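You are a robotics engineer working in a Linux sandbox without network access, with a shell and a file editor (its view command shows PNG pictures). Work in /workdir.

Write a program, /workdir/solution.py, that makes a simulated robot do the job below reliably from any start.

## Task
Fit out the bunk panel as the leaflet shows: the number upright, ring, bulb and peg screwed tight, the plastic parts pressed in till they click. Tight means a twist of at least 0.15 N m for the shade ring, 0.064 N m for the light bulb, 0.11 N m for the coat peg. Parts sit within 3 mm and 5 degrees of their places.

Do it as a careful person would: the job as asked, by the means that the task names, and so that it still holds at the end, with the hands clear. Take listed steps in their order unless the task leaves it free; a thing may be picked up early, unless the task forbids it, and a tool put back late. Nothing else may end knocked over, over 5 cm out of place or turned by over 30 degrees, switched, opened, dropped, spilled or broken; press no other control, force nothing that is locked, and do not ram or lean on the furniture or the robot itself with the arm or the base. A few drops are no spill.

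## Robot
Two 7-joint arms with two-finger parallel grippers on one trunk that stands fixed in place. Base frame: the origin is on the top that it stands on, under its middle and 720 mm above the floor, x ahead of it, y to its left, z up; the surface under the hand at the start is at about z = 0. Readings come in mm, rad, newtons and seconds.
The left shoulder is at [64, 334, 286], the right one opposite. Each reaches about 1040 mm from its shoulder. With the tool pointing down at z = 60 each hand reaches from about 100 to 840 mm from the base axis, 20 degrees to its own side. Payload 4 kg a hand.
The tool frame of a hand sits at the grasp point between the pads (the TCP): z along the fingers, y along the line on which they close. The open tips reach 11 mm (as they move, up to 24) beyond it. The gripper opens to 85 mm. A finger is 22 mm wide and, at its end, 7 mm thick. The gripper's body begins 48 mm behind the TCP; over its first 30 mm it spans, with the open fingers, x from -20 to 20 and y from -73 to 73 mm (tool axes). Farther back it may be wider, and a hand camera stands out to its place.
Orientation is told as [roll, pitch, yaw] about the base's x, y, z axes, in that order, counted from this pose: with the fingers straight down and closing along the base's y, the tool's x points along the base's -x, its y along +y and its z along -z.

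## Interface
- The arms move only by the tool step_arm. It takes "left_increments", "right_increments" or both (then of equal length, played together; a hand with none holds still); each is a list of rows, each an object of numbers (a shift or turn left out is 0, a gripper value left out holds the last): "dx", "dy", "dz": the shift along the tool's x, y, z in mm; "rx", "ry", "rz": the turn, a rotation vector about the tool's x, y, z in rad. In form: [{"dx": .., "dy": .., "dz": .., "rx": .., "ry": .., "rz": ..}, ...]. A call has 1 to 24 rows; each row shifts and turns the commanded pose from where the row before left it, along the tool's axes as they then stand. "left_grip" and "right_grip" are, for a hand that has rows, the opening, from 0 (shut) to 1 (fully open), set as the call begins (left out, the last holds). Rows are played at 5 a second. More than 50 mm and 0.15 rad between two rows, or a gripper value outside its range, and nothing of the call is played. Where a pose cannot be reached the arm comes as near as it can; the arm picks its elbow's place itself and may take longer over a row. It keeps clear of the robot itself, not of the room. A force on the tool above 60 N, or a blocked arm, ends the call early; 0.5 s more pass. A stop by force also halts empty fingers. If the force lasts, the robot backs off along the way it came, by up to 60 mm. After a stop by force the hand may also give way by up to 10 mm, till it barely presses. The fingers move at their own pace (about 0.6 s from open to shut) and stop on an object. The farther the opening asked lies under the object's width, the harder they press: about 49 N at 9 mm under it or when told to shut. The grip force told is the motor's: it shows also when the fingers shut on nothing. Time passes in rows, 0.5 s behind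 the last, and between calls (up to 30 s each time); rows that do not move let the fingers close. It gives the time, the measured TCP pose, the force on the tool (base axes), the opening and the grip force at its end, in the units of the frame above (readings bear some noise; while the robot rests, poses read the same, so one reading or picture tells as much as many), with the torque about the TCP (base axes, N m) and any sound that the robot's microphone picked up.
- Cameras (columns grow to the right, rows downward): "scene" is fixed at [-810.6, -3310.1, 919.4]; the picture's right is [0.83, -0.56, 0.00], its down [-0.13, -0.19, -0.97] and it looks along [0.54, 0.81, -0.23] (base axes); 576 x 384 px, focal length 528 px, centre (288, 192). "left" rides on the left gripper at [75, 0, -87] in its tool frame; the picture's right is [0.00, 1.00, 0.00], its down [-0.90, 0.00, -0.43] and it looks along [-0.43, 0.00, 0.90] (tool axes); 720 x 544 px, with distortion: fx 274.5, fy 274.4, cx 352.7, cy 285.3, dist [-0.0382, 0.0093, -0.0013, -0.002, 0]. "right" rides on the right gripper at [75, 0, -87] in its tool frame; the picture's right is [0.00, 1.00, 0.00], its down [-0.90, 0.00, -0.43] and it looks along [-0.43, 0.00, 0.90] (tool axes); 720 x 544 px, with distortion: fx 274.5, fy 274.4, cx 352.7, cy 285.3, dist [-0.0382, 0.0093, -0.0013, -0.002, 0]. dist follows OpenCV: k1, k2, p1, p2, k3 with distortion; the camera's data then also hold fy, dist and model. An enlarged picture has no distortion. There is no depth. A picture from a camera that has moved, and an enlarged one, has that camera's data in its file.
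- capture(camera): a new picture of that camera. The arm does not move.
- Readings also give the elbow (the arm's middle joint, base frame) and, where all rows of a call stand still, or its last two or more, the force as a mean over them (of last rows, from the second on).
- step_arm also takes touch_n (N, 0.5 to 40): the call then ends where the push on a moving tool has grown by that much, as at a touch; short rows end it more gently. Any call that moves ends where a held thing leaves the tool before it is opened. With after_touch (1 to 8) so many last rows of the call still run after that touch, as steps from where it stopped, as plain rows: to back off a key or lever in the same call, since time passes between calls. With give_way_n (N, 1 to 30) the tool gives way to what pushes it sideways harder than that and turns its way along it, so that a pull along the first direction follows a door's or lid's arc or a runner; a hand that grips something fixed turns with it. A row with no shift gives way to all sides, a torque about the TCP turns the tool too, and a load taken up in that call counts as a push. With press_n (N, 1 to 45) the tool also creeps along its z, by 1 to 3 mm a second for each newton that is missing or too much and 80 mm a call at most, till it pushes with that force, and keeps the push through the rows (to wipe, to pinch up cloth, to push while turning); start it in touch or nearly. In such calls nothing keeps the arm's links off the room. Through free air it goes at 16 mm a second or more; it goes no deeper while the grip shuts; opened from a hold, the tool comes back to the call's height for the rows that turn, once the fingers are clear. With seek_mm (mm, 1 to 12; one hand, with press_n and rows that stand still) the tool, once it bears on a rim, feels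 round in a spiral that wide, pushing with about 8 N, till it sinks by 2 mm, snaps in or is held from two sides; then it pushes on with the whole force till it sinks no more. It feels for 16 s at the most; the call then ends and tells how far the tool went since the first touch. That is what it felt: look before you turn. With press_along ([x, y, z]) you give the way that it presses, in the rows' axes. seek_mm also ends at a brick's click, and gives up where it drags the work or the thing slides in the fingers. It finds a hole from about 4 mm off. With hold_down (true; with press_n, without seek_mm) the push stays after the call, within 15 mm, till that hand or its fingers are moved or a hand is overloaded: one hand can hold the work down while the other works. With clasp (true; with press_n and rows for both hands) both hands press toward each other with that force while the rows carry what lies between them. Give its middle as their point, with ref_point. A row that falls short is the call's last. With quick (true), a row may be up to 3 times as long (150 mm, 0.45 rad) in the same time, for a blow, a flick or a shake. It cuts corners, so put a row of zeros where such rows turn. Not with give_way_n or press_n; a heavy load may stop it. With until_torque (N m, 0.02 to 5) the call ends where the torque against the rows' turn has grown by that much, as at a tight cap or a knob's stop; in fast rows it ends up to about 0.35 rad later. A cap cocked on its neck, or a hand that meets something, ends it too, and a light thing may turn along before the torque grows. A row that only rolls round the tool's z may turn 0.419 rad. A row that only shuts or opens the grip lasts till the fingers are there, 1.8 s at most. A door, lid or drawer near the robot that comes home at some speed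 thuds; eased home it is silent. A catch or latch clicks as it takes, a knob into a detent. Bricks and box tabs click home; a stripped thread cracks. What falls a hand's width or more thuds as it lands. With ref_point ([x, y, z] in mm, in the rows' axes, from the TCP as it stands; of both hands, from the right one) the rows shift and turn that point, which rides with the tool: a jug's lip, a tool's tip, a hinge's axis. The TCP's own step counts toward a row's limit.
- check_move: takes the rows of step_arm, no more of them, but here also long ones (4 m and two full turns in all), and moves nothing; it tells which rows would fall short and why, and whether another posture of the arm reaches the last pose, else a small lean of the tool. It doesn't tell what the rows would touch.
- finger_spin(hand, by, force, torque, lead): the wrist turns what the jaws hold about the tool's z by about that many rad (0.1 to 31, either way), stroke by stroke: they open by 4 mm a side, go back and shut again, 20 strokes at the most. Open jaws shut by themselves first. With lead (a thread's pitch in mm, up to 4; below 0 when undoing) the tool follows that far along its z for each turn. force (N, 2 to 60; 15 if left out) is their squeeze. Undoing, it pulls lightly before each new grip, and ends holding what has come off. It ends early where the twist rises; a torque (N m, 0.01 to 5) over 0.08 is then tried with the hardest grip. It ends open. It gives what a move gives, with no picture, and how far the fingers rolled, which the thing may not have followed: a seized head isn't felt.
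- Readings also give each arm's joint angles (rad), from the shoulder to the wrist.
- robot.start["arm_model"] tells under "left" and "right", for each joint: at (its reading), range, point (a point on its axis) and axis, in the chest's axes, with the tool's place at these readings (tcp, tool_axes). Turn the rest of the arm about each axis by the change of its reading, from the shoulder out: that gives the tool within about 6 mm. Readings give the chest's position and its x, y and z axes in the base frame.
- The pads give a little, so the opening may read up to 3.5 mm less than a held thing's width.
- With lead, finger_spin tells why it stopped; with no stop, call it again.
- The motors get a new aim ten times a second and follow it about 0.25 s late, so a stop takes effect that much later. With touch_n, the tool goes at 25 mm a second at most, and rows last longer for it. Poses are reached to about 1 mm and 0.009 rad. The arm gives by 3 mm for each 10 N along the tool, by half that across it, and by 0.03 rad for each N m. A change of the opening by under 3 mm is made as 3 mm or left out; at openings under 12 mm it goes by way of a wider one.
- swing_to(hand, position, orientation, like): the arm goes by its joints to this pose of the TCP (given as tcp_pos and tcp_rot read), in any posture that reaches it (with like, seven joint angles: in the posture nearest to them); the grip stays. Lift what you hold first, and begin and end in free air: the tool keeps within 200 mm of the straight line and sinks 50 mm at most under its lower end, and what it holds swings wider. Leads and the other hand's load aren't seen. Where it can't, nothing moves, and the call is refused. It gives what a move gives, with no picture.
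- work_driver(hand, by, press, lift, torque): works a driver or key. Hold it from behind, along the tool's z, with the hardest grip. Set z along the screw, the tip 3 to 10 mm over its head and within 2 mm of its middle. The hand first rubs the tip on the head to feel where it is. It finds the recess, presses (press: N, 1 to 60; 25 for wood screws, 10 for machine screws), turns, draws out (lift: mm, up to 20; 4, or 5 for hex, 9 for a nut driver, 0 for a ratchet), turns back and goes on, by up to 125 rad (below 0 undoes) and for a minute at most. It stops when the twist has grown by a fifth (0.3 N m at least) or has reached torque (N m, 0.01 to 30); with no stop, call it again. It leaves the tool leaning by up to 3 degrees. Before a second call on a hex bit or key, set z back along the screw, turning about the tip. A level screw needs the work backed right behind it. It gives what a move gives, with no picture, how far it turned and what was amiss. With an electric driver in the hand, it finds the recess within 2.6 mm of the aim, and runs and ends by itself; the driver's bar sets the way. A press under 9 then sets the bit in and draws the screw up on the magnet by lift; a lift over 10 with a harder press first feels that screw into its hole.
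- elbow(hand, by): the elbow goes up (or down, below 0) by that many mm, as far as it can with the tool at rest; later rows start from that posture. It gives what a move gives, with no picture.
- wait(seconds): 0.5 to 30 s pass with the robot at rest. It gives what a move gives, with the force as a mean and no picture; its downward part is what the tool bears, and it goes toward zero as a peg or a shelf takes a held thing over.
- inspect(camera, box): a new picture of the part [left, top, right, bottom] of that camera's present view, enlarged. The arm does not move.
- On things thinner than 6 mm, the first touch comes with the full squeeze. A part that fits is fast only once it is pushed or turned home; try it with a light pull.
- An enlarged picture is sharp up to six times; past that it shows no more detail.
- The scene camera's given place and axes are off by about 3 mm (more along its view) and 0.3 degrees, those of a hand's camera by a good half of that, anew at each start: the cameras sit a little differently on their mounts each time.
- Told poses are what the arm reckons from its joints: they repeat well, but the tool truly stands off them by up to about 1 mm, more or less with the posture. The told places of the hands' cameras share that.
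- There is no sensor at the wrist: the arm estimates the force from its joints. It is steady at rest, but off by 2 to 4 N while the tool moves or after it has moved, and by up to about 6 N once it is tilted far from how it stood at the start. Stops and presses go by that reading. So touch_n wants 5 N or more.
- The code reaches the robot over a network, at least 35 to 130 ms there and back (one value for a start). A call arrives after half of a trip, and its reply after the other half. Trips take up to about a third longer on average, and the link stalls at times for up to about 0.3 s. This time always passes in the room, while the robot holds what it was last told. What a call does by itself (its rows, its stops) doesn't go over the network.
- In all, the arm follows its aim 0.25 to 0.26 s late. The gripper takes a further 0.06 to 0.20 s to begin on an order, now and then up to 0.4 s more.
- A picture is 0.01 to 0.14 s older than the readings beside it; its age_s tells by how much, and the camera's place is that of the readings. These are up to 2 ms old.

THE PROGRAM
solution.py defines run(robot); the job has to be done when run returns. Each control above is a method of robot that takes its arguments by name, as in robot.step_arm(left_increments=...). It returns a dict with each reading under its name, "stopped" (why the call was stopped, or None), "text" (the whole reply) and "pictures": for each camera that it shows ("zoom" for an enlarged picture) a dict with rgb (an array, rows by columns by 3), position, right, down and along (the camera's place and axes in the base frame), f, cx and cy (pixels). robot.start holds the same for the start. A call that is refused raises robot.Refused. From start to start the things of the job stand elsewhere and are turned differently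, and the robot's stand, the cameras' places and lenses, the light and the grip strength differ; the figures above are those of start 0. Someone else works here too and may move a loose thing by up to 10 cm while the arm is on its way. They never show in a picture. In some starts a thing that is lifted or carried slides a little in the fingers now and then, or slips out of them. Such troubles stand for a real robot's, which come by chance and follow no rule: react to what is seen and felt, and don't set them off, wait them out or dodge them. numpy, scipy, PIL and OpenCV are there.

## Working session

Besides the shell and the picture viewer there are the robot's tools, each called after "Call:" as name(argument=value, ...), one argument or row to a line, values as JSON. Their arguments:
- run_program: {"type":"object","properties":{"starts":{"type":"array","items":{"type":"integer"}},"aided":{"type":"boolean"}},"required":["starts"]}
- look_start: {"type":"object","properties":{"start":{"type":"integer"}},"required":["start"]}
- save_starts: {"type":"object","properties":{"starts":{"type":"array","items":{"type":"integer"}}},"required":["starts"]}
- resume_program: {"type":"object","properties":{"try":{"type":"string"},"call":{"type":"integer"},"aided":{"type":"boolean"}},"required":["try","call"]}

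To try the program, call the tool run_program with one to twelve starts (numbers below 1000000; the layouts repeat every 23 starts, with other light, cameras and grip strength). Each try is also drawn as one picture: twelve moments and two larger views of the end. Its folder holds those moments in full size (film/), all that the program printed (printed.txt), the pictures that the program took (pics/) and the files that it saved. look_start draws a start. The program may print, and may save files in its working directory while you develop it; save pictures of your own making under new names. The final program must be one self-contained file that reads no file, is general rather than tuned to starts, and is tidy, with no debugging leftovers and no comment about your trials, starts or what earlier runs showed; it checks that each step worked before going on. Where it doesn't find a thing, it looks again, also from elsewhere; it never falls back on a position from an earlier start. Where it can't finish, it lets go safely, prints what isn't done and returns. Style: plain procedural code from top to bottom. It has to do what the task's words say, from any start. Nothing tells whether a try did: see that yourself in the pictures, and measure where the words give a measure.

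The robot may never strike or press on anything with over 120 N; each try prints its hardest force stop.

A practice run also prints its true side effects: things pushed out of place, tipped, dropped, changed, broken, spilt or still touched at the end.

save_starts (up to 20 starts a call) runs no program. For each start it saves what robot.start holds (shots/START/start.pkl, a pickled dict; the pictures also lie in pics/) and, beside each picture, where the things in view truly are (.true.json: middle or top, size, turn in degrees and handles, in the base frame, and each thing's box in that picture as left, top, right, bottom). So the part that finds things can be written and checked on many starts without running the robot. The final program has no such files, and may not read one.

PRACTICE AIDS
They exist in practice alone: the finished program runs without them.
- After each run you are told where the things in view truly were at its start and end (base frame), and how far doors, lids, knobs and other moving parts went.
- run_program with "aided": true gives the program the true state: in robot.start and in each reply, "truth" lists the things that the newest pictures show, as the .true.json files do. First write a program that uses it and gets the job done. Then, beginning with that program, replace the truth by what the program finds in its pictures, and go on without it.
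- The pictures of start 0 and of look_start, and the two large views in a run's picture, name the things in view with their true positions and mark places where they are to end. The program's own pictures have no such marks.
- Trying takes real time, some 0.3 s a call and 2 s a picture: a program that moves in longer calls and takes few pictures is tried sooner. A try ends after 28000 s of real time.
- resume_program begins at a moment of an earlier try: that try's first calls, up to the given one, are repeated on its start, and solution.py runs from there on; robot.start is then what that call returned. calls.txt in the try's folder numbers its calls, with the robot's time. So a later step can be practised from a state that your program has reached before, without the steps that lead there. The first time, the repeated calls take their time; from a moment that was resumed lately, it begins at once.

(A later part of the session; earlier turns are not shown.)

```bash
cd /workdir; cat src/c_wfind.py src/f_look.py
```

```text
# ---------------------------------------------------------------- finding by colour

TABLE_LOW, TABLE_HIGH = np.array([-70, -800]), np.array([760, 850])
TABLE_COLOUR = np.array([160, 195, 220], np.float32) / 255
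HUE_SATURATION_VALUE = {
    "red": ((-20, 12), (0.15, 1), (0.2, 2)), "orange": ((16, 62), (0.4, 1), (0.4, 2)),
    "brown": ((5, 30), (0.25, 1), (0.08, 0.62)), "tan": ((15, 36), (0.3, 0.8), (0.3, 1.1)),
    "pine": ((31, 100), (0.1, 0.58), (0.3, 2)), "green": ((120, 165), (0.25, 1), (0.08, 0.8)),
    "teal": ((162, 194), (0.3, 1), (0.12, 1.1)), "blue": ((212, 232), (0.45, 1), (0.2, 2)),
    "black": ((-30, 330), (0, 0.5), (0, 0.42)), "grey": ((-30, 330), (0, 0.19), (0.15, 0.92))}


def on_table(points):
    return bool(np.all((points[..., :2] > TABLE_LOW) & (points[..., :2] < TABLE_HIGH)))


def colour_masks(picture):
    """A mask for each colour, judged against the table nearby so that light and colour cast drop out."""
    rgb = cv2.GaussianBlur(picture.rgb, (0, 0), 0.8) + 1
    red, green, blue = rgb.transpose(2, 0, 1)
    tint = 1 - red / blue
    bluish = (tint > 0.07) & (tint < 0.45) & (green > red) & (green < 1.06 * blue) & (blue > 70)
    if bluish.mean() < 0.01:
        table = TABLE_COLOUR * 255
    else:
        usual = np.median(rgb[bluish], axis=0)
        alike = (bluish & (np.abs(tint / (1 - usual[0] / usual[2]) - 1) < 0.45)).astype(np.float32)[..., None]
        sums = cv2.blur(cv2.blur(np.dstack([rgb * alike, alike]), (61, 61)), (61, 61))
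        table = (sums[..., :3] + 0.05 * usual) / (sums[..., 3:] + 0.05)
    hue, saturation, value = cv2.cvtColor(rgb / table * TABLE_COLOUR, cv2.COLOR_RGB2HSV).transpose(2, 0, 1)
    tones = (hue + 30) % 360 - 30, saturation, value
    masks = {colour: np.all([(tone >= low) & (tone <= high) for tone, (low, high) in zip(tones, limits)], axis=0)
             for colour, limits in HUE_SATURATION_VALUE.items()}
    paleness = 1 - tint / (1 - table[..., 0] / table[..., 2])
    masks["white"] = (paleness > 0.45) & (saturation < 0.2) & (value > 0.8)
    paper = (paleness > 0.6) & (saturation < 0.2) & (value > 0.65)
    masks["paper"] = paper | (masks["pine"] & (cv2.blur(paper.astype(np.float32), (61, 61)) > 0.2))
    masks["table"] = (np.abs(hue - 207) < 18) & (np.abs(saturation - 0.27) < 0.15) & (value > 0.45)
    return masks


def free_view(picture, others):
    """The part of a picture that neither the robot nor these things hide."""
    mask = np.ones(picture.rgb.shape[:2], np.uint8)
    paint_solids(mask, picture, picture.gripper, picture.tool, 0)
    mask = cv2.erode(mask, np.ones((7, 7)))
    for model, pose in [(FIXTURES, np.eye(4)), *others]:
        paint_solids(mask, picture, model.solids, pose, 0)
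    return cv2.erode(mask, np.ones((3, 3))) > 0


def coloured_view(picture, model, free):
    """The model's colour in a picture, at a size that just shows the model's shape."""
    if picture.colours is None:
        picture.colours = colour_masks(picture)
    size = min(1.0, 30 * picture.pose[2, 3] / (picture.f * model.radius))
    coloured, free = (cv2.resize(mask.astype(np.float32), None, fx=size, fy=size, interpolation=cv2.INTER_AREA)
                      for mask in (picture.colours[model.colour] & free, free))
    return SimpleNamespace(pose=picture.pose, f=picture.f * size, centre=(picture.centre + 0.5) * size - 0.5,
                           coloured=coloured, free=free)


def colour_contrast(model, pose, views):
    """How much more of the model's colour there is within its outline than just round it."""
    total, seen = 0.0, 0.0
    for view in views:
        corners = apply(pose, model.corners)
        if ((corners - view.pose[:3, 3]) @ view.pose[:3, 2]).min() < -0.5 * model.radius:
            continue
        pixels = project(view, corners)
        low = np.maximum(pixels.min(axis=0) - 5, 0).astype(int)
        high = np.minimum(pixels.max(axis=0) + 6, view.free.shape[::-1]).astype(int)
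        if np.any(high - low < 8):
            continue
        window = SimpleNamespace(pose=view.pose, f=view.f, centre=view.centre - low)
        inside = np.zeros((high - low)[::-1], np.uint8)
        paint_solids(inside, window, model.solids, pose, 1)
        around = cv2.dilate(inside, np.ones((7, 7))) - inside
        whole = inside.sum()
        for hole in model.holes if pose[2, 2] > 0.9 else ():
            paint(inside, project(window, apply(pose, hole)), 0)
        coloured, free = (image[low[1]:high[1], low[0]:high[0]] for image in (view.coloured, view.free))
        shown = np.vdot(free, inside)
        weight = shown / (inside.sum() + 1) * np.sqrt(whole)
        total += weight * (np.vdot(coloured, inside) / (shown + 1) - np.vdot(coloured, around) / (np.vdot(free, around) + 1))
        seen += weight
    return total / (seen + 5)


def coloured_spots(model, views, height):
    """Places on the table where a view shows a patch of the model's colour, the likeliest first."""
    spots = []
    for view in views:
        patches = cv2.morphologyEx((view.coloured > 0.5).astype(np.uint8), cv2.MORPH_CLOSE, np.ones((3, 3)))
        _, _, stats, middles = cv2.connectedComponentsWithStats(patches)
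        for area, middle in zip(stats[1:, cv2.CC_STAT_AREA], middles[1:]):
            spot = on_level(view, middle, height)
            share = area * (np.linalg.norm(spot - view.pose[:3, 3]) / view.f / model.radius) ** 2
            if area > 15 and 0.08 < share < 9 and on_table(spot):
                spots.append((abs(np.log(share / 1.5)), spot[:2]))
    chosen = []
    for _, spot in sorted(spots, key=lambda entry: entry[0]):
        if all(np.linalg.norm(spot - other) > 0.4 * model.radius for other in chosen):
            chosen.append(spot)
    return chosen[:30]


def climb(model, pose, views, shifts=(X, Y), turns=(Z,)):
    """Shift and turn a model along and about these axes till its outline suits the colours best."""
    best = colour_contrast(model, pose, views)
    for step in model.radius * np.array([0.25, 0.1, 0.04]):
        for _ in range(8):
            middle = shift(*apply(pose, model.middle))
            moves = [shift(*(sign * step * axis)) for axis in shifts for sign in (-1, 1)]
            moves += [middle @ turn(axis, sign * step / model.radius) @ inverse(middle)
                      for axis in turns for sign in (-1, 1)]
            scores = [colour_contrast(model, change @ pose, views) for change in moves]
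            if max(scores) <= best:
                break
            best, pose = max(scores), moves[np.argmax(scores)] @ pose
    return pose, best


def best_turned(model, rest, spot, views):
    """The model in this rest at this spot, turned the way that suits the colours best."""
    span = 2 * np.pi / (model.symmetry if abs(rest[2, 2]) > 0.99 else 1)
    poses = [shift(*spot) @ turn(Z, yaw) @ rest for yaw in np.arange(0, span - 0.01, np.pi / 8)]
    return max(((pose, colour_contrast(model, pose, views)) for pose in poses), key=lambda entry: entry[1])


def colour_views(model, pictures, others, level=0.0):
    masked = [(other, pose) for other, pose in others
              if other.colour == model.colour or (other.radius > 130 and (level == 0 or other.colour == "paper"))]
    return [coloured_view(picture, model, free_view(picture, masked)) for picture in pictures]


def leading(entries, count):
    """The pairs of pose and score that score highest."""
    return sorted(entries, key=lambda entry: -entry[1])[:count]


def search(model, pictures, others, spots=None, level=0.0):
    """Search pictures for a model that rests at this level. Gives its pose, or None, and a score."""
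    views = colour_views(model, pictures, others, level)
    if spots is None:
        spots = coloured_spots(model, views, level + min(model.middle[2], 25))
    guesses = [leading([best_turned(model, rest, (*spot, level), views) for rest in model.rests], 1)[0]
               for spot in spots]
    best, best_score = None, 0.0
    for lead, lead_contrast in leading([climb(model, pose, views) for pose, _ in leading(guesses, 8)], 4):
        if lead_contrast < 1.2 * best_score:
            break
        spot = (*apply(lead, model.middle)[:2], level)
        for rest in model.rests:
            pose, contrast = climb(model, best_turned(model, rest, spot, views)[0], views)
            if contrast < 0.6 * lead_contrast:
                continue
            slack = 0.04 * model.radius + 2
            spread = np.array([slack, slack, 1.0, 0.003, 0.003, 2 * slack / model.radius])
            middle = shift(*apply(pose, model.middle))
            for yaw in np.arange(4) * np.pi / 2:
                guess = middle @ turn(Z, yaw) @ inverse(middle) @ pose
                if colour_contrast(model, guess, views) < 0.75 * contrast:
                    continue
                found, agreement = measure(model, guess, pictures, spread, others, reach=slack)
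                score = colour_contrast(model, found, views) * agreement * (1.0 if found[2, 2] > 0.9 else 0.85)
                if score > best_score and on_table(apply(found, model.corners)):
                    best, best_score = found, score
                if model.symmetry >= 4 and abs(rest[2, 2]) > 0.99:
                    break
    return best, best_score


def search_in_space(model, pictures, others, guesses):
    """Search views from several sides for a model that may lie at any height and slant, or near these guesses.

    Gives its pose and a score.
    """
    views, trials, found = colour_views(model, pictures, others, level=1.0), [], []
    for level in (0, 12, 24, 40, 60):
        for spot, rest in product(coloured_spots(model, views, level + min(model.middle[2], 25))[:4], model.rests):
            trials.append(best_turned(model, rest, (*spot, level), views))
    leads = [entry for rest in model.rests
             for entry in leading([trial for trial in trials if np.allclose(trial[0][2, :3], rest[2, :3])], 3)]
    leads = leading([climb(model, pose, views, (X, Y, Z), (X, Y, Z)) for pose, _ in leads], 5)
    for pose in [pose for pose, _ in leads] + guesses:
        for slack in (3.0, 1.5):
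            spread = slack * np.r_[np.ones(3), np.full(3, 1.5 / model.radius)]
            pose, agreement = measure(model, pose, pictures, spread, others, reach=2 * slack)
        found.append((pose, agreement * colour_contrast(model, pose, views)))
    return leading(found, 1)[0]


# ---------------------------------------------------------------- looking round

FOUND, SURE = 0.1, 0.25
IN_BLOCK = {"ledge": shift(0, 50, 4), BRACKETS[0]: shift(-70, -42, 4), BRACKETS[1]: shift(10, -42, 4)}
STEADY = np.array([3, 3, 1.0, 0.003, 0.003, 0.03])


def sight_line(heading, elevation):
    return np.array([np.cos(heading) * np.cos(elevation), np.sin(heading) * np.cos(elevation), np.sin(elevation)])


def viewpoints(job, name, point, directions, span, hands=HANDS):
    """New hands and tool poses that see a thing at this point from `span` mm off, the best first."""
    options, around = [], point + circle(18, 0, corners=6)
    for rank, direction in enumerate(directions):
        eye = point + span * direction
        blocked = np.any([hidden(eye, around, model.solids, pose, 0.0)
                          for model, pose in [(FIXTURES, np.eye(4)), *scenery(job, name)]], axis=0).mean()
        facing = shift(*eye) @ turn(np.cross(Z, direction), 1 / np.sinc(np.arccos(direction[2]) / np.pi))
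        for hand, roll in product(hands, np.radians(np.arange(0, 360, 30))):
            tool = facing @ turn(Z, roll) @ DOWN @ shift(*-job.mount[hand][:3, 3])
            if room_at(job, hand, tool, hand_spheres(85)) > 25:
                effort = np.abs(posture(job, hand, tool) - joints_now(job, hand)) @ [3, 2, 1, 2, 1, 1, 0.5]
                same = any(np.linalg.norm(earlier - eye) < 0.37 * span for earlier in job.eyes[-2:])
                options.append((effort + 0.3 * rank + 25 * blocked + 20 * same, hand, tool))
    return [option[1:] for option in sorted(options, key=lambda option: option[0])]


def look_at(job, name, point, directions, span, margin):
    """A picture of what lies within `margin` mm of a point, from one of these directions."""
    for hand, tool in viewpoints(job, name, point, directions, span)[:1]:
        travel(job, hand, tool)
        return take_picture(job, hand, point[None], margin)
    raise Trouble(f"no place to look at the {name} from")


def survey(job, x=300):
    """Pictures of the whole table."""
    pictures = []
    for hand in HANDS:
        for y in (45, 305, 565):
            tool = PARKED[hand].copy()
            tool[:2, 3] = x, np.sign(tool[1, 3]) * y
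            if room_at(job, hand, tool, hand_spheres(85)) > 25:
                travel(job, hand, tool)
                pictures.append(take_picture(job, hand))
    return pictures


def calibrate(job, hand, pictures):
    """Work out how this hand's camera sits on its mount, from views of the panel."""
    panel, others, sightings = SHAPES["panel"], scenery(job, "panel"), []
    for picture in pictures:
        pose, agreement = measure(panel, job.places["panel"], [picture], np.array([4, 4, 3, 0.01, 0.01, 0.01]),
                                  others, reach=7.0)
        points = visible_edges(panel, pose, picture, others)[0][::4]
        if agreement > 0.5 and len(points) > 60:
            noise = 0.3 * np.sqrt(len(points)) * picture.f / 250
            sightings.append((picture, points, project(picture, apply(pose, points)), noise))

    def poses(values):
        x, y = job.places["panel"][:2, 3] + values[6:8]
        yaw = heading_of(job.places["panel"]) + values[8] / 100
        return nudge(values[:6] * [1.5, 1.5, 1.5, 0.003, 0.003, 0.003]), shift(x, y) @ turn(Z, yaw)

    def misfit(values):
        error, pose = poses(values)
        return np.concatenate([values[:6], 0.1 * values[6:]] + [
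            (project(SimpleNamespace(pose=p.told @ error, f=p.f, centre=p.centre), apply(pose, points)) - pixels).ravel()
            / noise for p, points, pixels, noise in sightings])

    job.camera_error[hand], job.places["panel"] = poses(least_squares(misfit, np.zeros(9)).x)
    for picture in pictures:
        picture.pose = picture.told @ job.camera_error[hand]


def calibration_views(job, hand):
    """Two pictures of the panel with the hand turned round in between."""
    directions = [Z] + [sight_line(heading, 1.3) for heading in (np.pi, np.pi / 2, -np.pi / 2)]
    tools = [tool for _, tool in viewpoints(job, "panel", job.places["panel"][:3, 3], directions, 280, [hand])]
    pictures = []
    for tool in tools[:1] + [tool for tool in tools if angle_between(tool, tools[0]) > 2.5][:1]:
        travel(job, hand, tool)
        pictures.append(take_picture(job, hand, apply(job.places["panel"], SHAPES["panel"].corners)))
    return pictures


def free_spots(pictures):
    """Points where these pictures show bare table all round."""
    spots = []
    for x in range(160, 560, 60):
        for y in range(-600, 601, 60):
            for picture in pictures:
                pixels = project(picture, np.vstack([circle(radius, 0, x, y) for radius in (25, 50)])).astype(int)
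                if np.all((pixels >= 0) & (pixels < picture.rgb.shape[1::-1])) and \
                        picture.colours["table"][pixels[:, 1], pixels[:, 0]].mean() > 0.9:
                    spots.append((x, y))
                    break
    return spots


def nearest_twin(name, pose, like):
    """Of the poses that look the same as this one, the nearest to `like`."""
    symmetry = SHAPES[name].symmetry
    twins = [pose @ turn(Z, 2 * np.pi * i / symmetry) for i in range(symmetry)]
    if name in MODULES:
        twins += [twin @ END_FOR_END for twin in twins]
    return min(twins, key=lambda twin: angle_between(twin, like))


def confirmed(job, name, pose, pictures):
    """The pose measured anew if these pictures show the thing about there, else None."""
    model, others = SHAPES[name], scenery(job, name)
    pose, agreement = measure(model, pose, pictures, STEADY, others)
    contrast = colour_contrast(model, pose, colour_views(model, pictures, others, level=1.0))
    return pose if agreement + min(contrast, 0.3) > 0.65 else None


def locate(job, name, pictures):
    """Search pictures for a thing and note its place. Tells whether it was found."""
    pose = None
    if name in IN_BLOCK and "block" in job.places:
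        pose = confirmed(job, name, job.places["block"] @ IN_BLOCK[name], pictures)
    if pose is None:
        spots = list(product(range(150, 700, 100), range(-500, 501, 100))) if name == "leaflet" else None
        pose, score = search(SHAPES[name], pictures, scenery(job, name), spots)
        if score < FOUND:
            return False
    job.places[name] = pose
    return True


def stock_block(job, pictures):
    """See which way round the block stands, and note the parts in its slots."""
    views = colour_views(SHAPES["ledge"], pictures, scenery(job), level=1.0)
    job.places["block"] = max((job.places["block"] @ turn(Z, yaw) for yaw in (0, np.pi)),
                              key=lambda side: colour_contrast(SHAPES["ledge"], side @ IN_BLOCK["ledge"], views))
    for name, slot in IN_BLOCK.items():
        pose = confirmed(job, name, job.places["block"] @ slot, pictures)
        job.places[name] = job.places["block"] @ slot if pose is None else pose


def first_look(job):
    """Park both arms, survey the table, calibrate the cameras and find everything."""
    for hand in sorted(HANDS, key=lambda hand: -abs(tool_pose(job, hand)[1, 3])):
        go(job, hand, raised(job, hand, tool_pose(job, hand), 340))
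        travel(job, hand, PARKED[hand])
    pictures = []
    for x in (300, 230, 370):
        pictures += survey(job, x)
        if all([locate(job, name, pictures) for name in ("leaflet", "panel", "block")][:2]):
            break
    else:
        raise Trouble("the panel was not found")
    for hand in HANDS:
        pictures += calibration_views(job, hand)
        calibrate(job, hand, [picture for picture in pictures if picture.hand == hand])
    if locate(job, "block", pictures):
        stock_block(job, pictures)
    for name in SHAPES:
        if name not in job.places:
            locate(job, name, pictures)
    job.spots = free_spots(pictures)


# ---------------------------------------------------------------- reading marks

def face_shades(picture, pose, points):
    pixels = project(picture, apply(pose, points)).astype(np.float32)
    return cv2.remap(cv2.GaussianBlur(picture.rgb, (0, 0), 1.0), pixels, None, cv2.INTER_LINEAR)


def face_grid(half_x, half_y, z):
    x, y = np.meshgrid(np.arange(-half_x, half_x + 0.1, 0.5), np.arange(-half_y, half_y + 0.1, 0.5))
    return np.dstack([x, y, np.full(x.shape, z)])


def turned_by_number(pose, picture):
    """The tile's pose with its y pointing up the number, or None if the number can't be read."""
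    grid = face_grid(15, 15, 23)
    figure = np.zeros(grid.shape[:2], np.float32)
    cv2.fillPoly(figure, [np.rint(2 * SEVEN[:, :2] + 30).astype(np.int32)], 1)
    poses = [pose @ turn(Z, i * np.pi / 2) for i in range(4)]
    likeness = [np.corrcoef(face_shades(picture, p, grid)[..., 1].ravel(), figure.ravel())[0, 1] for p in poses]
    return poses[np.argmax(likeness)] if max(likeness) > 0.6 else None


def turned_by_face(pose, picture):
    """The module's pose with its z toward the marked end, or None if neither end shows well."""
    for end in (pose, pose @ END_FOR_END):
        if unit(picture.pose[:3, 3] - apply(end, 30 * Z)) @ end[:3, 2] > 0.45:
            shades = np.log(face_shades(picture, end, face_grid(7, 11, 30)) + 25)
            shades -= cv2.GaussianBlur(shades, (0, 0), 5)
            roughness = np.percentile(np.abs(shades).max(axis=2), 97)
            return end if roughness > 0.4 else end @ END_FOR_END
    return None


def turned_by_plug(pose, picture):
    """The upright holder's pose turned as its square plug is, or None if the plug doesn't show well."""
    def sharpness(pose):
        points, normals, _ = visible_edges(SHAPES["holder"], pose, picture, ())
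        low = points[:, 2] < 13
        pixels = project(picture, apply(pose, points[low]))
        strength = edge_strength(picture, pixels, normals[low], np.arange(-1.0, 2.0)).max(axis=1) if low.any() else 0
        return np.sum(strength / (strength + 15)) / (low.sum() + 3)

    poses = [pose @ turn(Z, yaw) for yaw in np.radians(np.arange(-45, 45))]
    scores = np.convolve(np.tile([sharpness(p) for p in poses], 3), np.hanning(7) / 3, "same")[90:180]
    return poses[scores.argmax()] if scores.max() > np.median(scores) + 0.12 else None
```

```bash
cd /workdir; cat src/d_kin.py src/e_travel.py
```

```text
# ---------------------------------------------------------------- the arms

UPPER_ARM, FOREARM, HAND_LENGTH = 420.8, 314.3, 309.5
JOINT_LOW = np.array([-2.9, -2.1, -2.9, 0.45, -2.8, -1.9, -2.75])
JOINT_HIGH = np.array([2.9, 2.1, 2.9, 2.45, 2.8, 1.9, 2.75])
JOINT_STOP = np.array([3.03, 2.18, 3.03, 2.52, 3.03, 2.02, 3.03])


def joint_signs(job, hand):
    """The arms mirror each other; these signs make every joint turn the same way."""
    s = np.sign(job.arms[hand]["axis"][0][2])
    return np.array([s, 1, -s, 1, -s, 1, -s])


def shoulder(job, hand):
    return np.array([*job.arms[hand]["point"][0][:2], 0.0]) + job.chest


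def forward(job, hand, joints):
    """The elbow's place and the tool's pose at these joint angles."""
    a = joints * joint_signs(job, hand)
    elbow = shift(*shoulder(job, hand)) @ turn(Z, a[0]) @ turn(Y, a[1]) @ shift(z=UPPER_ARM)
    wrist = elbow @ turn(Z, a[2]) @ turn(Y, a[3]) @ shift(z=FOREARM)
    return elbow[:3, 3], wrist @ turn(Z, a[4]) @ turn(Y, a[5]) @ turn(Z, a[6] + np.pi) @ shift(z=HAND_LENGTH)


def posture(job, hand, tool, near=None):
    """Joint angles, elbow up, that reach the tool pose well within the joints' ranges, or None.

    Of the wrist's two ways, that is taken which is nearer to the posture `near`, or else less twisted.
    """
    x, y, z = apply(tool, [0, 0, -HAND_LENGTH]) - shoulder(job, hand)
    reach = np.hypot(x, y)
    cosine = (reach ** 2 + z ** 2 - UPPER_ARM ** 2 - FOREARM ** 2) / (2 * UPPER_ARM * FOREARM)
    if abs(cosine) > 1 or reach < 150:
        return None
    heading, bend = np.arctan2(y, x), np.arccos(cosine)
    lean = np.arctan2(reach, z) - np.arctan2(FOREARM * np.sin(bend), UPPER_ARM + FOREARM * cosine)
    rest = turn(Y, -lean - bend) @ turn(Z, -heading) @ tool
    least, ways = np.arctan(rest[1, 2] * rest[0, 2] / (rest[0, 2] ** 2 + 1e-9)), []
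    for twist in (least, wrap(least + np.pi)):
        local = turn(Z, -twist) @ rest
        pitch = np.arctan2(local[0, 2], local[2, 2])
        roll = wrap(np.arctan2(local[1, 0], local[1, 1]) + np.pi)
        joints = np.array([heading, lean, 0, bend, twist, pitch, roll]) * joint_signs(job, hand)
        if np.all((joints > JOINT_LOW) & (joints < JOINT_HIGH)):
            if near is None:
                return joints
            ways.append(joints)
    return min(ways, key=lambda joints: np.linalg.norm(joints - near), default=None)


def follow(job, hand, joints, goal, elbow_up=False):
    """The joint angles that a straight move to this pose leads to, or None if it meets a joint's limit."""
    def offset(joints):
        tool, droop = forward(job, hand, joints)[1], np.clip(joints[2], -0.22, 0.22) - joints[2]
        return np.r_[(goal - tool)[:3, 3] / 300, tool[:3, :3] @ rotation_between(tool, goal), droop * elbow_up]

    for _ in range(30):
        error = offset(joints)
        if np.linalg.norm(error) < 0.005:
            return joints
        slopes = np.column_stack([error - offset(joints + 1e-3 * e) for e in np.eye(7)]) / 1e-3
        step = slopes.T @ np.linalg.solve(slopes @ slopes.T + 1e-3 * np.eye(7), error)
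        joints = joints + step * min(1.0, 0.15 / np.abs(step).max())
        if np.any(np.abs(joints) > JOINT_STOP):
            return None
    return None


def call(job, control, **arguments):
    """Work one of the robot's controls and keep its readings."""
    reply = getattr(job.robot, control)(**arguments)
    job.readings.update(reply)
    if job.at_work in CLICKING and any(sound in str(reply.get("heard")) for sound in ("snap", "click")):
        job.fast.add(job.at_work)
    return reply


def through(reply, hand):
    """Make sure that a move was not stopped."""
    if reply["stopped"]:
        raise Trouble(f"the {hand} arm did not get through ({reply['stopped']})")


def tool_pose(job, hand):
    pose = shift(*job.readings[hand + "_tcp_pos"])
    pose[:3, :3] = Rotation.from_euler("xyz", job.readings[hand + "_tcp_rot"]).as_matrix()
    return pose @ DOWN


def joints_now(job, hand):
    return np.array(job.readings[hand + "_joint angles"])


def finger_gap(job, hand):
    return job.readings[hand + "_finger_gap"]


def rows_between(start, goal, pace):
    """Rows for a straight move, each at most `pace` mm long."""
    way, rotation = goal[:3, 3] - start[:3, 3], rotation_between(start, goal)
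    count = int(max(1, np.ceil(np.linalg.norm(way) / pace), np.ceil(np.linalg.norm(rotation) / 0.12)))
    rows = []
    for i in range(count):
        axes = (start @ turn(rotation, i / count))[:3, :3]
        values = np.r_[axes.T @ way, rotation] / count
        rows.append(dict(zip(("dx", "dy", "dz", "rx", "ry", "rz"), values.tolist())))
    return rows


def play(job, hand, rows, opening=None, **options):
    """Play rows on one hand, with the fingers set to `opening` mm. Gives the last reply."""
    if opening is not None:
        options[hand + "_grip"] = float(np.clip(opening / 85, 0, 1))
    for i in range(0, len(rows), 24):
        reply = call(job, "step_arm", **{hand + "_increments": rows[i:i + 24]}, **options)
        if reply["stopped"]:
            break
    return reply


def move(job, hand, goal, pace=35.0, **options):
    return play(job, hand, rows_between(tool_pose(job, hand), goal, pace), **options)


def set_fingers(job, hand, opening):
    return play(job, hand, [{}] * 3, opening)


def swing(job, hand, joints):
    """Go by the joints into this posture. Tells whether the robot found a way."""
    goal = forward(job, hand, joints)[1]
    angles = Rotation.from_matrix((goal @ DOWN)[:3, :3]).as_euler("xyz")
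    try:
        reply = call(job, "swing_to", hand=hand, position=goal[:3, 3].tolist(), orientation=angles.tolist(),
                     like=joints.tolist())
    except job.robot.Refused:
        return False
    through(reply, hand)
    return True


# ---------------------------------------------------------------- keeping clear

PARKED = {hand: shift(300, side * 565, 330) @ turn(Z, -side * np.pi / 2) @ DOWN for hand, side in zip(HANDS, (1, -1))}


@lru_cache(maxsize=None)
def hand_spheres(*gaps):
    """Spheres (x, y, z, radius) in the tool's frame that cover the hand at each of these openings."""
    half = [(0, 50, -68, 23), (0, 18, -68, 23), (58, 18, -158, 38)]
    for gap in gaps:
        tip, pad = tip_reach(gap), gap / 2
        half += [(x, pad + y, tip - 1, 1) for x in (-10, -3, 3, 10) for y in (1, 6)]
        half += [(x, pad + 3.5, tip - z, 3.5) for x in (-7.5, 0, 7.5) for z in (5, 12, 19, 26, 34)]
        half += [(0, pad + 8, tip - z, 7.5) for z in (14, 24, 34)]
        half += [(x, pad + 18, tip - 54, 17) for x in (-5, 5)]
    body = [(82, 0, -103, 30), (50, 0, -108, 25), (0, 0, -108, 44)] + [(0, 0, -z, 55) for z in (150, 190, 230, 270)]
    return np.vstack([half, np.array(half) * [1, -1, 1, 1], body])


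def carried_spheres(job, hand):
    """Spheres in the tool's frame that cover the hand as it is, with what it holds."""
    spheres = hand_spheres(round(finger_gap(job, hand)))
    if job.held is None or job.held.hand != hand:
        return spheres
    outline = SHAPES[job.held.name].edges[:, 0]
    outline = apply(inverse(job.held.grip), outline[::len(outline) // 150 + 1])
    return np.vstack([spheres, np.column_stack([outline, np.zeros(len(outline))])])


def clearance(job, centres, radii, skip=()):
    """The least room between these spheres and the things on the table, up to 40 mm."""
    least = 40.0
    for model, pose in [(FIXTURES, np.eye(4)), *scenery(job, *skip)]:
        local = (centres - pose[:3, 3]) @ pose[:3, :3]
        near = np.linalg.norm(local - model.middle, axis=1) - radii < model.radius + least
        for body in model.solids if near.any() else ():
            heights = (local[near] @ body.planes[:, :3].T + body.planes[:, 3]).max(axis=1)
            least = min(least, np.min(heights - radii[near]))
    return least


def scenery(job, *skip):
    """The models and poses of all the things whose places are known, but for these."""
    return [(SHAPES[name], pose) for name, pose in job.places.items() if name not in skip]


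def other_hand(hand):
    return HANDS[1 - HANDS.index(hand)]


def arm_spheres(job, hand, tool, spheres, joints):
    """Centres and radii of spheres that cover the hand at this pose, and the arm behind it."""
    elbow, wrist = forward(job, hand, joints)[0], apply(tool, [0, 0, -HAND_LENGTH])
    arm = np.vstack([np.linspace(shoulder(job, hand), elbow, 7)[3:], np.linspace(elbow, wrist, 6)[1:]])
    return np.vstack([apply(tool, spheres[:, :3]), arm]), np.r_[spheres[:, 3], np.full(len(arm), 60)]


def over_table(tool, spheres):
    return np.min(spheres[:, :3] @ tool[2, :3] - spheres[:, 3]) + tool[2, 3]


def room_at(job, hand, tool, spheres, skip=(), joints=None):
    """The room that hand and arm have with the tool at this pose; below 0 where they don't fit or reach."""
    if joints is None and over_table(tool, spheres) > 1:
        joints = posture(job, hand, tool)
    if joints is None or over_table(tool, spheres) <= 1:
        return -100.0
    centres, radii = arm_spheres(job, hand, tool, spheres, joints)
    parked, parked_radii = job.parked[other_hand(hand)]
    return min(clearance(job, centres, radii, skip), np.min(cdist(centres, parked) - radii[:, None] - parked_radii))


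def straight_way(job, hand, joints, start, goal, spheres):
    """The joint angles at the end of a straight move, or None if it isn't clear."""
    last = follow(job, hand, joints, goal)
    if last is None:
        return None
    rooms = [room_at(job, hand, between(start, goal, share), spheres, joints=joints + share * (last - joints))
             for share in np.linspace(0, 1, int(distance(start, goal) / 20 + angle_between(start, goal) / 0.15) + 2)]
    return last if min(rooms) >= min(12, rooms[0] - 1, rooms[-1] - 1) else None


def sweep(first, last):
    """About how far the hand goes in a swing between these postures."""
    return np.linalg.norm((last - first) * [700, 700, 350, 550, 250, 350, 100])


def swing_room(job, hand, joints, spheres):
    tool = forward(job, hand, joints)[1]
    room = min(room_at(job, hand, tool, spheres, joints=joints), over_table(tool, spheres))
    return room if np.all((tool[:3, 3] > [*TABLE_LOW - 100, 0]) & (tool[:3, 3] < [*TABLE_HIGH, 520])) else -100.0


def swing_route(job, hand, first, last, spheres, margin, tries):
    """Postures that lead from the first to the last by swings with this much room, or None.

    Where the direct swing isn't clear, random routes are grown from both ends till they meet.
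    """
    ends = [(end, max(swing_room(job, hand, end, spheres), 1) - 1) for end in (first, last)]

    def farthest(start, aim):
        share, room, reached = 0.0, 10, start
        while share < 1:
            share = min(1.0, share + max(room, 6) / (sweep(start, aim) + 1))
            joints = start + share * (aim - start)
            room = swing_room(job, hand, joints, spheres)
            if room < min(margin, *(there + 0.04 * sweep(joints, end) for end, there in ends)):
                return reached
            reached = joints
        return aim

    route, trees = [first, last] if farthest(first, last) is last else None, ([[first]], [[last]])
    for i in range(tries if route is None else 0):
        scatter = job.random.normal(size=7) * [0.4, 0.4, 0, 0.4, 0.8, 0.8, 0.5] * job.random.uniform(0.2, 1.5)
        aim = np.clip(first + job.random.beta(0.4, 0.4) * (last - first) + scatter, JOINT_LOW, JOINT_HIGH)
        for tree in trees[::1 if i % 2 else -1]:
            branch = min(tree, key=lambda branch: sweep(branch[-1], aim))
            aim = farthest(branch[-1], aim)
            if aim is not branch[-1]:
                tree.append(branch + [aim])
        if trees[0][-1][-1] is trees[1][-1][-1]:
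            route = trees[0][-1] + trees[1][-1][-2::-1]
            break
    if route is None:
        return None
    short = [0]
    while short[-1] < len(route) - 1:
        short.append(next(k for k in range(len(route) - 1, 0, -1)
                          if k == short[-1] + 1 or farthest(route[short[-1]], route[k]) is route[k]))
    return [route[k] for k in short[1:]]


def swing_along(job, hand, route):
    """Swing through these postures, in arcs gentle enough for the robot to take as they are. Tells whether it did."""
    for joints in route:
        path = np.array([forward(job, hand, on)[1][:3, 3] for on in np.linspace(joints_now(job, hand), joints, 20)])
        bulge = np.linalg.norm(path - np.linspace(path[0], path[-1], len(path)), axis=1).max()
        sag = min(path[0, 2], path[-1, 2]) - path[:, 2].min()
        stages = np.linspace(joints_now(job, hand), joints, int(np.sqrt(max(bulge / 150, sag / 30))) + 2)
        if not all(swing(job, hand, stage) for stage in stages[1:]):
            return False
    return True


def raised(job, hand, pose, height):
    """The pose lifted to this height, and drawn toward the shoulder if the arm's reach asks for it."""
    pose = shift(z=max(0.0, height - pose[2, 3])) @ pose
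    inward = unit((shoulder(job, hand) - apply(pose, [0, 0, -HAND_LENGTH])) * [1, 1, 0])
    for pull in (0, 50, 100, 170, -50):
        if posture(job, hand, shift(*(pull * inward)) @ pose) is not None:
            return shift(*(pull * inward)) @ pose
    return pose


def go(job, hand, goal, **options):
    """A straight move that has to get through."""
    for slack in (0.2, 2.0):
        if distance(tool_pose(job, hand), goal) > slack or angle_between(tool_pose(job, hand), goal) > slack / 70:
            through(move(job, hand, goal, **options), hand)
    if distance(tool_pose(job, hand), goal) > 8:
        raise Trouble(f"the {hand} arm did not get there")


def lowest(job, hand, tool, spheres, margin):
    """The least height at which the tool, turned as it is, has this much room at its place."""
    tool = shift(z=margin - over_table(tool, spheres)) @ tool
    while tool[2, 3] < 420:
        lack = margin - room_at(job, hand, tool, spheres)
        if lack < 1:
            return tool[2, 3]
        tool = shift(z=np.clip(lack, 8, 60)) @ tool
    return np.inf


def low_way(job, hand, goal, spheres, margin):
    """Tool poses that lead round things, or just over them, to the goal. None if there is no such way."""
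    start, joints = tool_pose(job, hand), joints_now(job, hand)
    last, way = posture(job, hand, goal, joints), (goal[:3, 3] - start[:3, 3]) * [1, 1, 0]
    count = int(max(np.linalg.norm(way) / 25, np.abs(last - joints).max() / 0.13)) + 2
    lanes = np.arange(-6, 7)
    poses = np.empty((count, len(lanes), 4, 4))
    for i, share in enumerate(np.linspace(0, 1, count)):
        turned = start if i == 0 else goal if i == count - 1 else forward(job, hand, joints + share * (last - joints))[1]
        for k, lane in enumerate(lanes):
            poses[i, k] = turned
            poses[i, k, :3, 3] = start[:3, 3] + share * way + 30 * lane * unit(np.cross(Z, way))
            in_reach = abs(lane) <= min(i, count - 1 - i)
            poses[i, k, 2, 3] = lowest(job, hand, poses[i, k], spheres, margin) if in_reach else np.inf
    change = np.abs(lanes[:, None] - lanes)
    change = np.where(change > 1, np.inf, 12.0 * change)
    totals = [poses[0, :, 2, 3]]
    for heights in poses[1:, :, 2, 3]:
        totals.append(heights + (totals[-1] + change).min(axis=1))
    if totals[-1].min() == np.inf:
        return None
    chosen = [totals[-1].argmin()]
    for total in totals[-2::-1]:
        chosen.insert(0, (total + change[chosen[0]]).argmin())
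    path, steps = poses[np.arange(count), chosen], np.abs(np.arange(count)[:, None] - np.arange(count))
    path[:, 2, 3] = (np.maximum(path[:, 2, 3], np.r_[start[2, 3], np.zeros(count - 2), goal[2, 3]])
                     - 25 * np.maximum(steps - 1, 0)).max(axis=1)
    return path


def creep(job, hand, goal, margin=14):
    """Bring the tool to a pose by a low way with this much room. Tells whether there was one.

    The elbow drifts aside as the tool turns, so the way is split into legs and the elbow raised between them.
    """
    spheres, joints = carried_spheres(job, hand), joints_now(job, hand)
    path, legs = low_way(job, hand, goal, spheres, margin), [[]]
    if path is None:
        return False
    for pose in path:
        joints = follow(job, hand, joints, pose)
        if joints is None or room_at(job, hand, pose, spheres, joints=joints) < margin / 2:
            return False
        legs[-1].append(pose)
        upright = follow(job, hand, joints, pose, elbow_up=True) if abs(joints[2]) > 0.4 else None
        if upright is not None:
            joints = upright
            legs.append([])
    legs[-1].append(goal)
    for leg in legs:
        if leg is not legs[0]:
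            through(call(job, "elbow", hand=hand, by=300), hand)
        steps = zip([tool_pose(job, hand), *leg], leg)
        through(play(job, hand, [row for a, b in steps for row in rows_between(a, b, 36)]), hand)
    go(job, hand, goal)
    return True


def fly(job, hand, goal, height, margin=18, tries=0):
    """Rise toward this height, swing over with this much room and come down to a pose. Tells whether there was a way."""
    spheres = carried_spheres(job, hand)

    def highest(pose, joints):
        for level in np.arange(height, pose[2, 3], -30):
            up = raised(job, hand, pose, level)
            there = straight_way(job, hand, joints, pose, up, spheres)
            if there is not None and room_at(job, hand, up, spheres, joints=there) > margin:
                return up, there
        return pose, joints

    up, first = highest(tool_pose(job, hand), joints_now(job, hand))
    _, last = highest(goal, posture(job, hand, goal, first if job.held else None))
    route = swing_route(job, hand, first, last, spheres, margin, tries)
    if route is None:
        return False
    go(job, hand, up)
    if not swing_along(job, hand, route):
        return False
    go(job, hand, goal)
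    return True


def travel(job, hand, goal):
    """Bring the tool to this pose by a clear way, with the other arm parked. A held part is carried low."""
    other = other_hand(hand)
    if goal is not PARKED[hand] and distance(tool_pose(job, other), PARKED[other]) > 20:
        travel(job, other, PARKED[other])
    start, joints, laden = tool_pose(job, hand), joints_now(job, hand), job.held is not None and job.held.hand == hand
    wanted = posture(job, hand, goal, joints if laden else None)
    if wanted is None:
        raise Trouble(f"the {hand} arm does not reach")
    if np.abs(wanted - joints).max() < 1.0 and not (laden and distance(start, goal) > 40):
        last = straight_way(job, hand, joints, start, goal, carried_spheres(job, hand))
        if last is not None and (laden or np.abs(wanted - last).max() < 0.3):
            return go(job, hand, goal)
    if not (laden and creep(job, hand, goal)
            or any(fly(job, hand, goal, height) for height in (0, 70, 100, 130, 170, 220, 280, 340))
            or any(fly(job, hand, goal, height, margin, 600) for height, margin in ((130, 18), (100, 12), (0, 7)))
            or creep(job, hand, goal)):
        raise Trouble(f"no clear way for the {hand} arm")
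```

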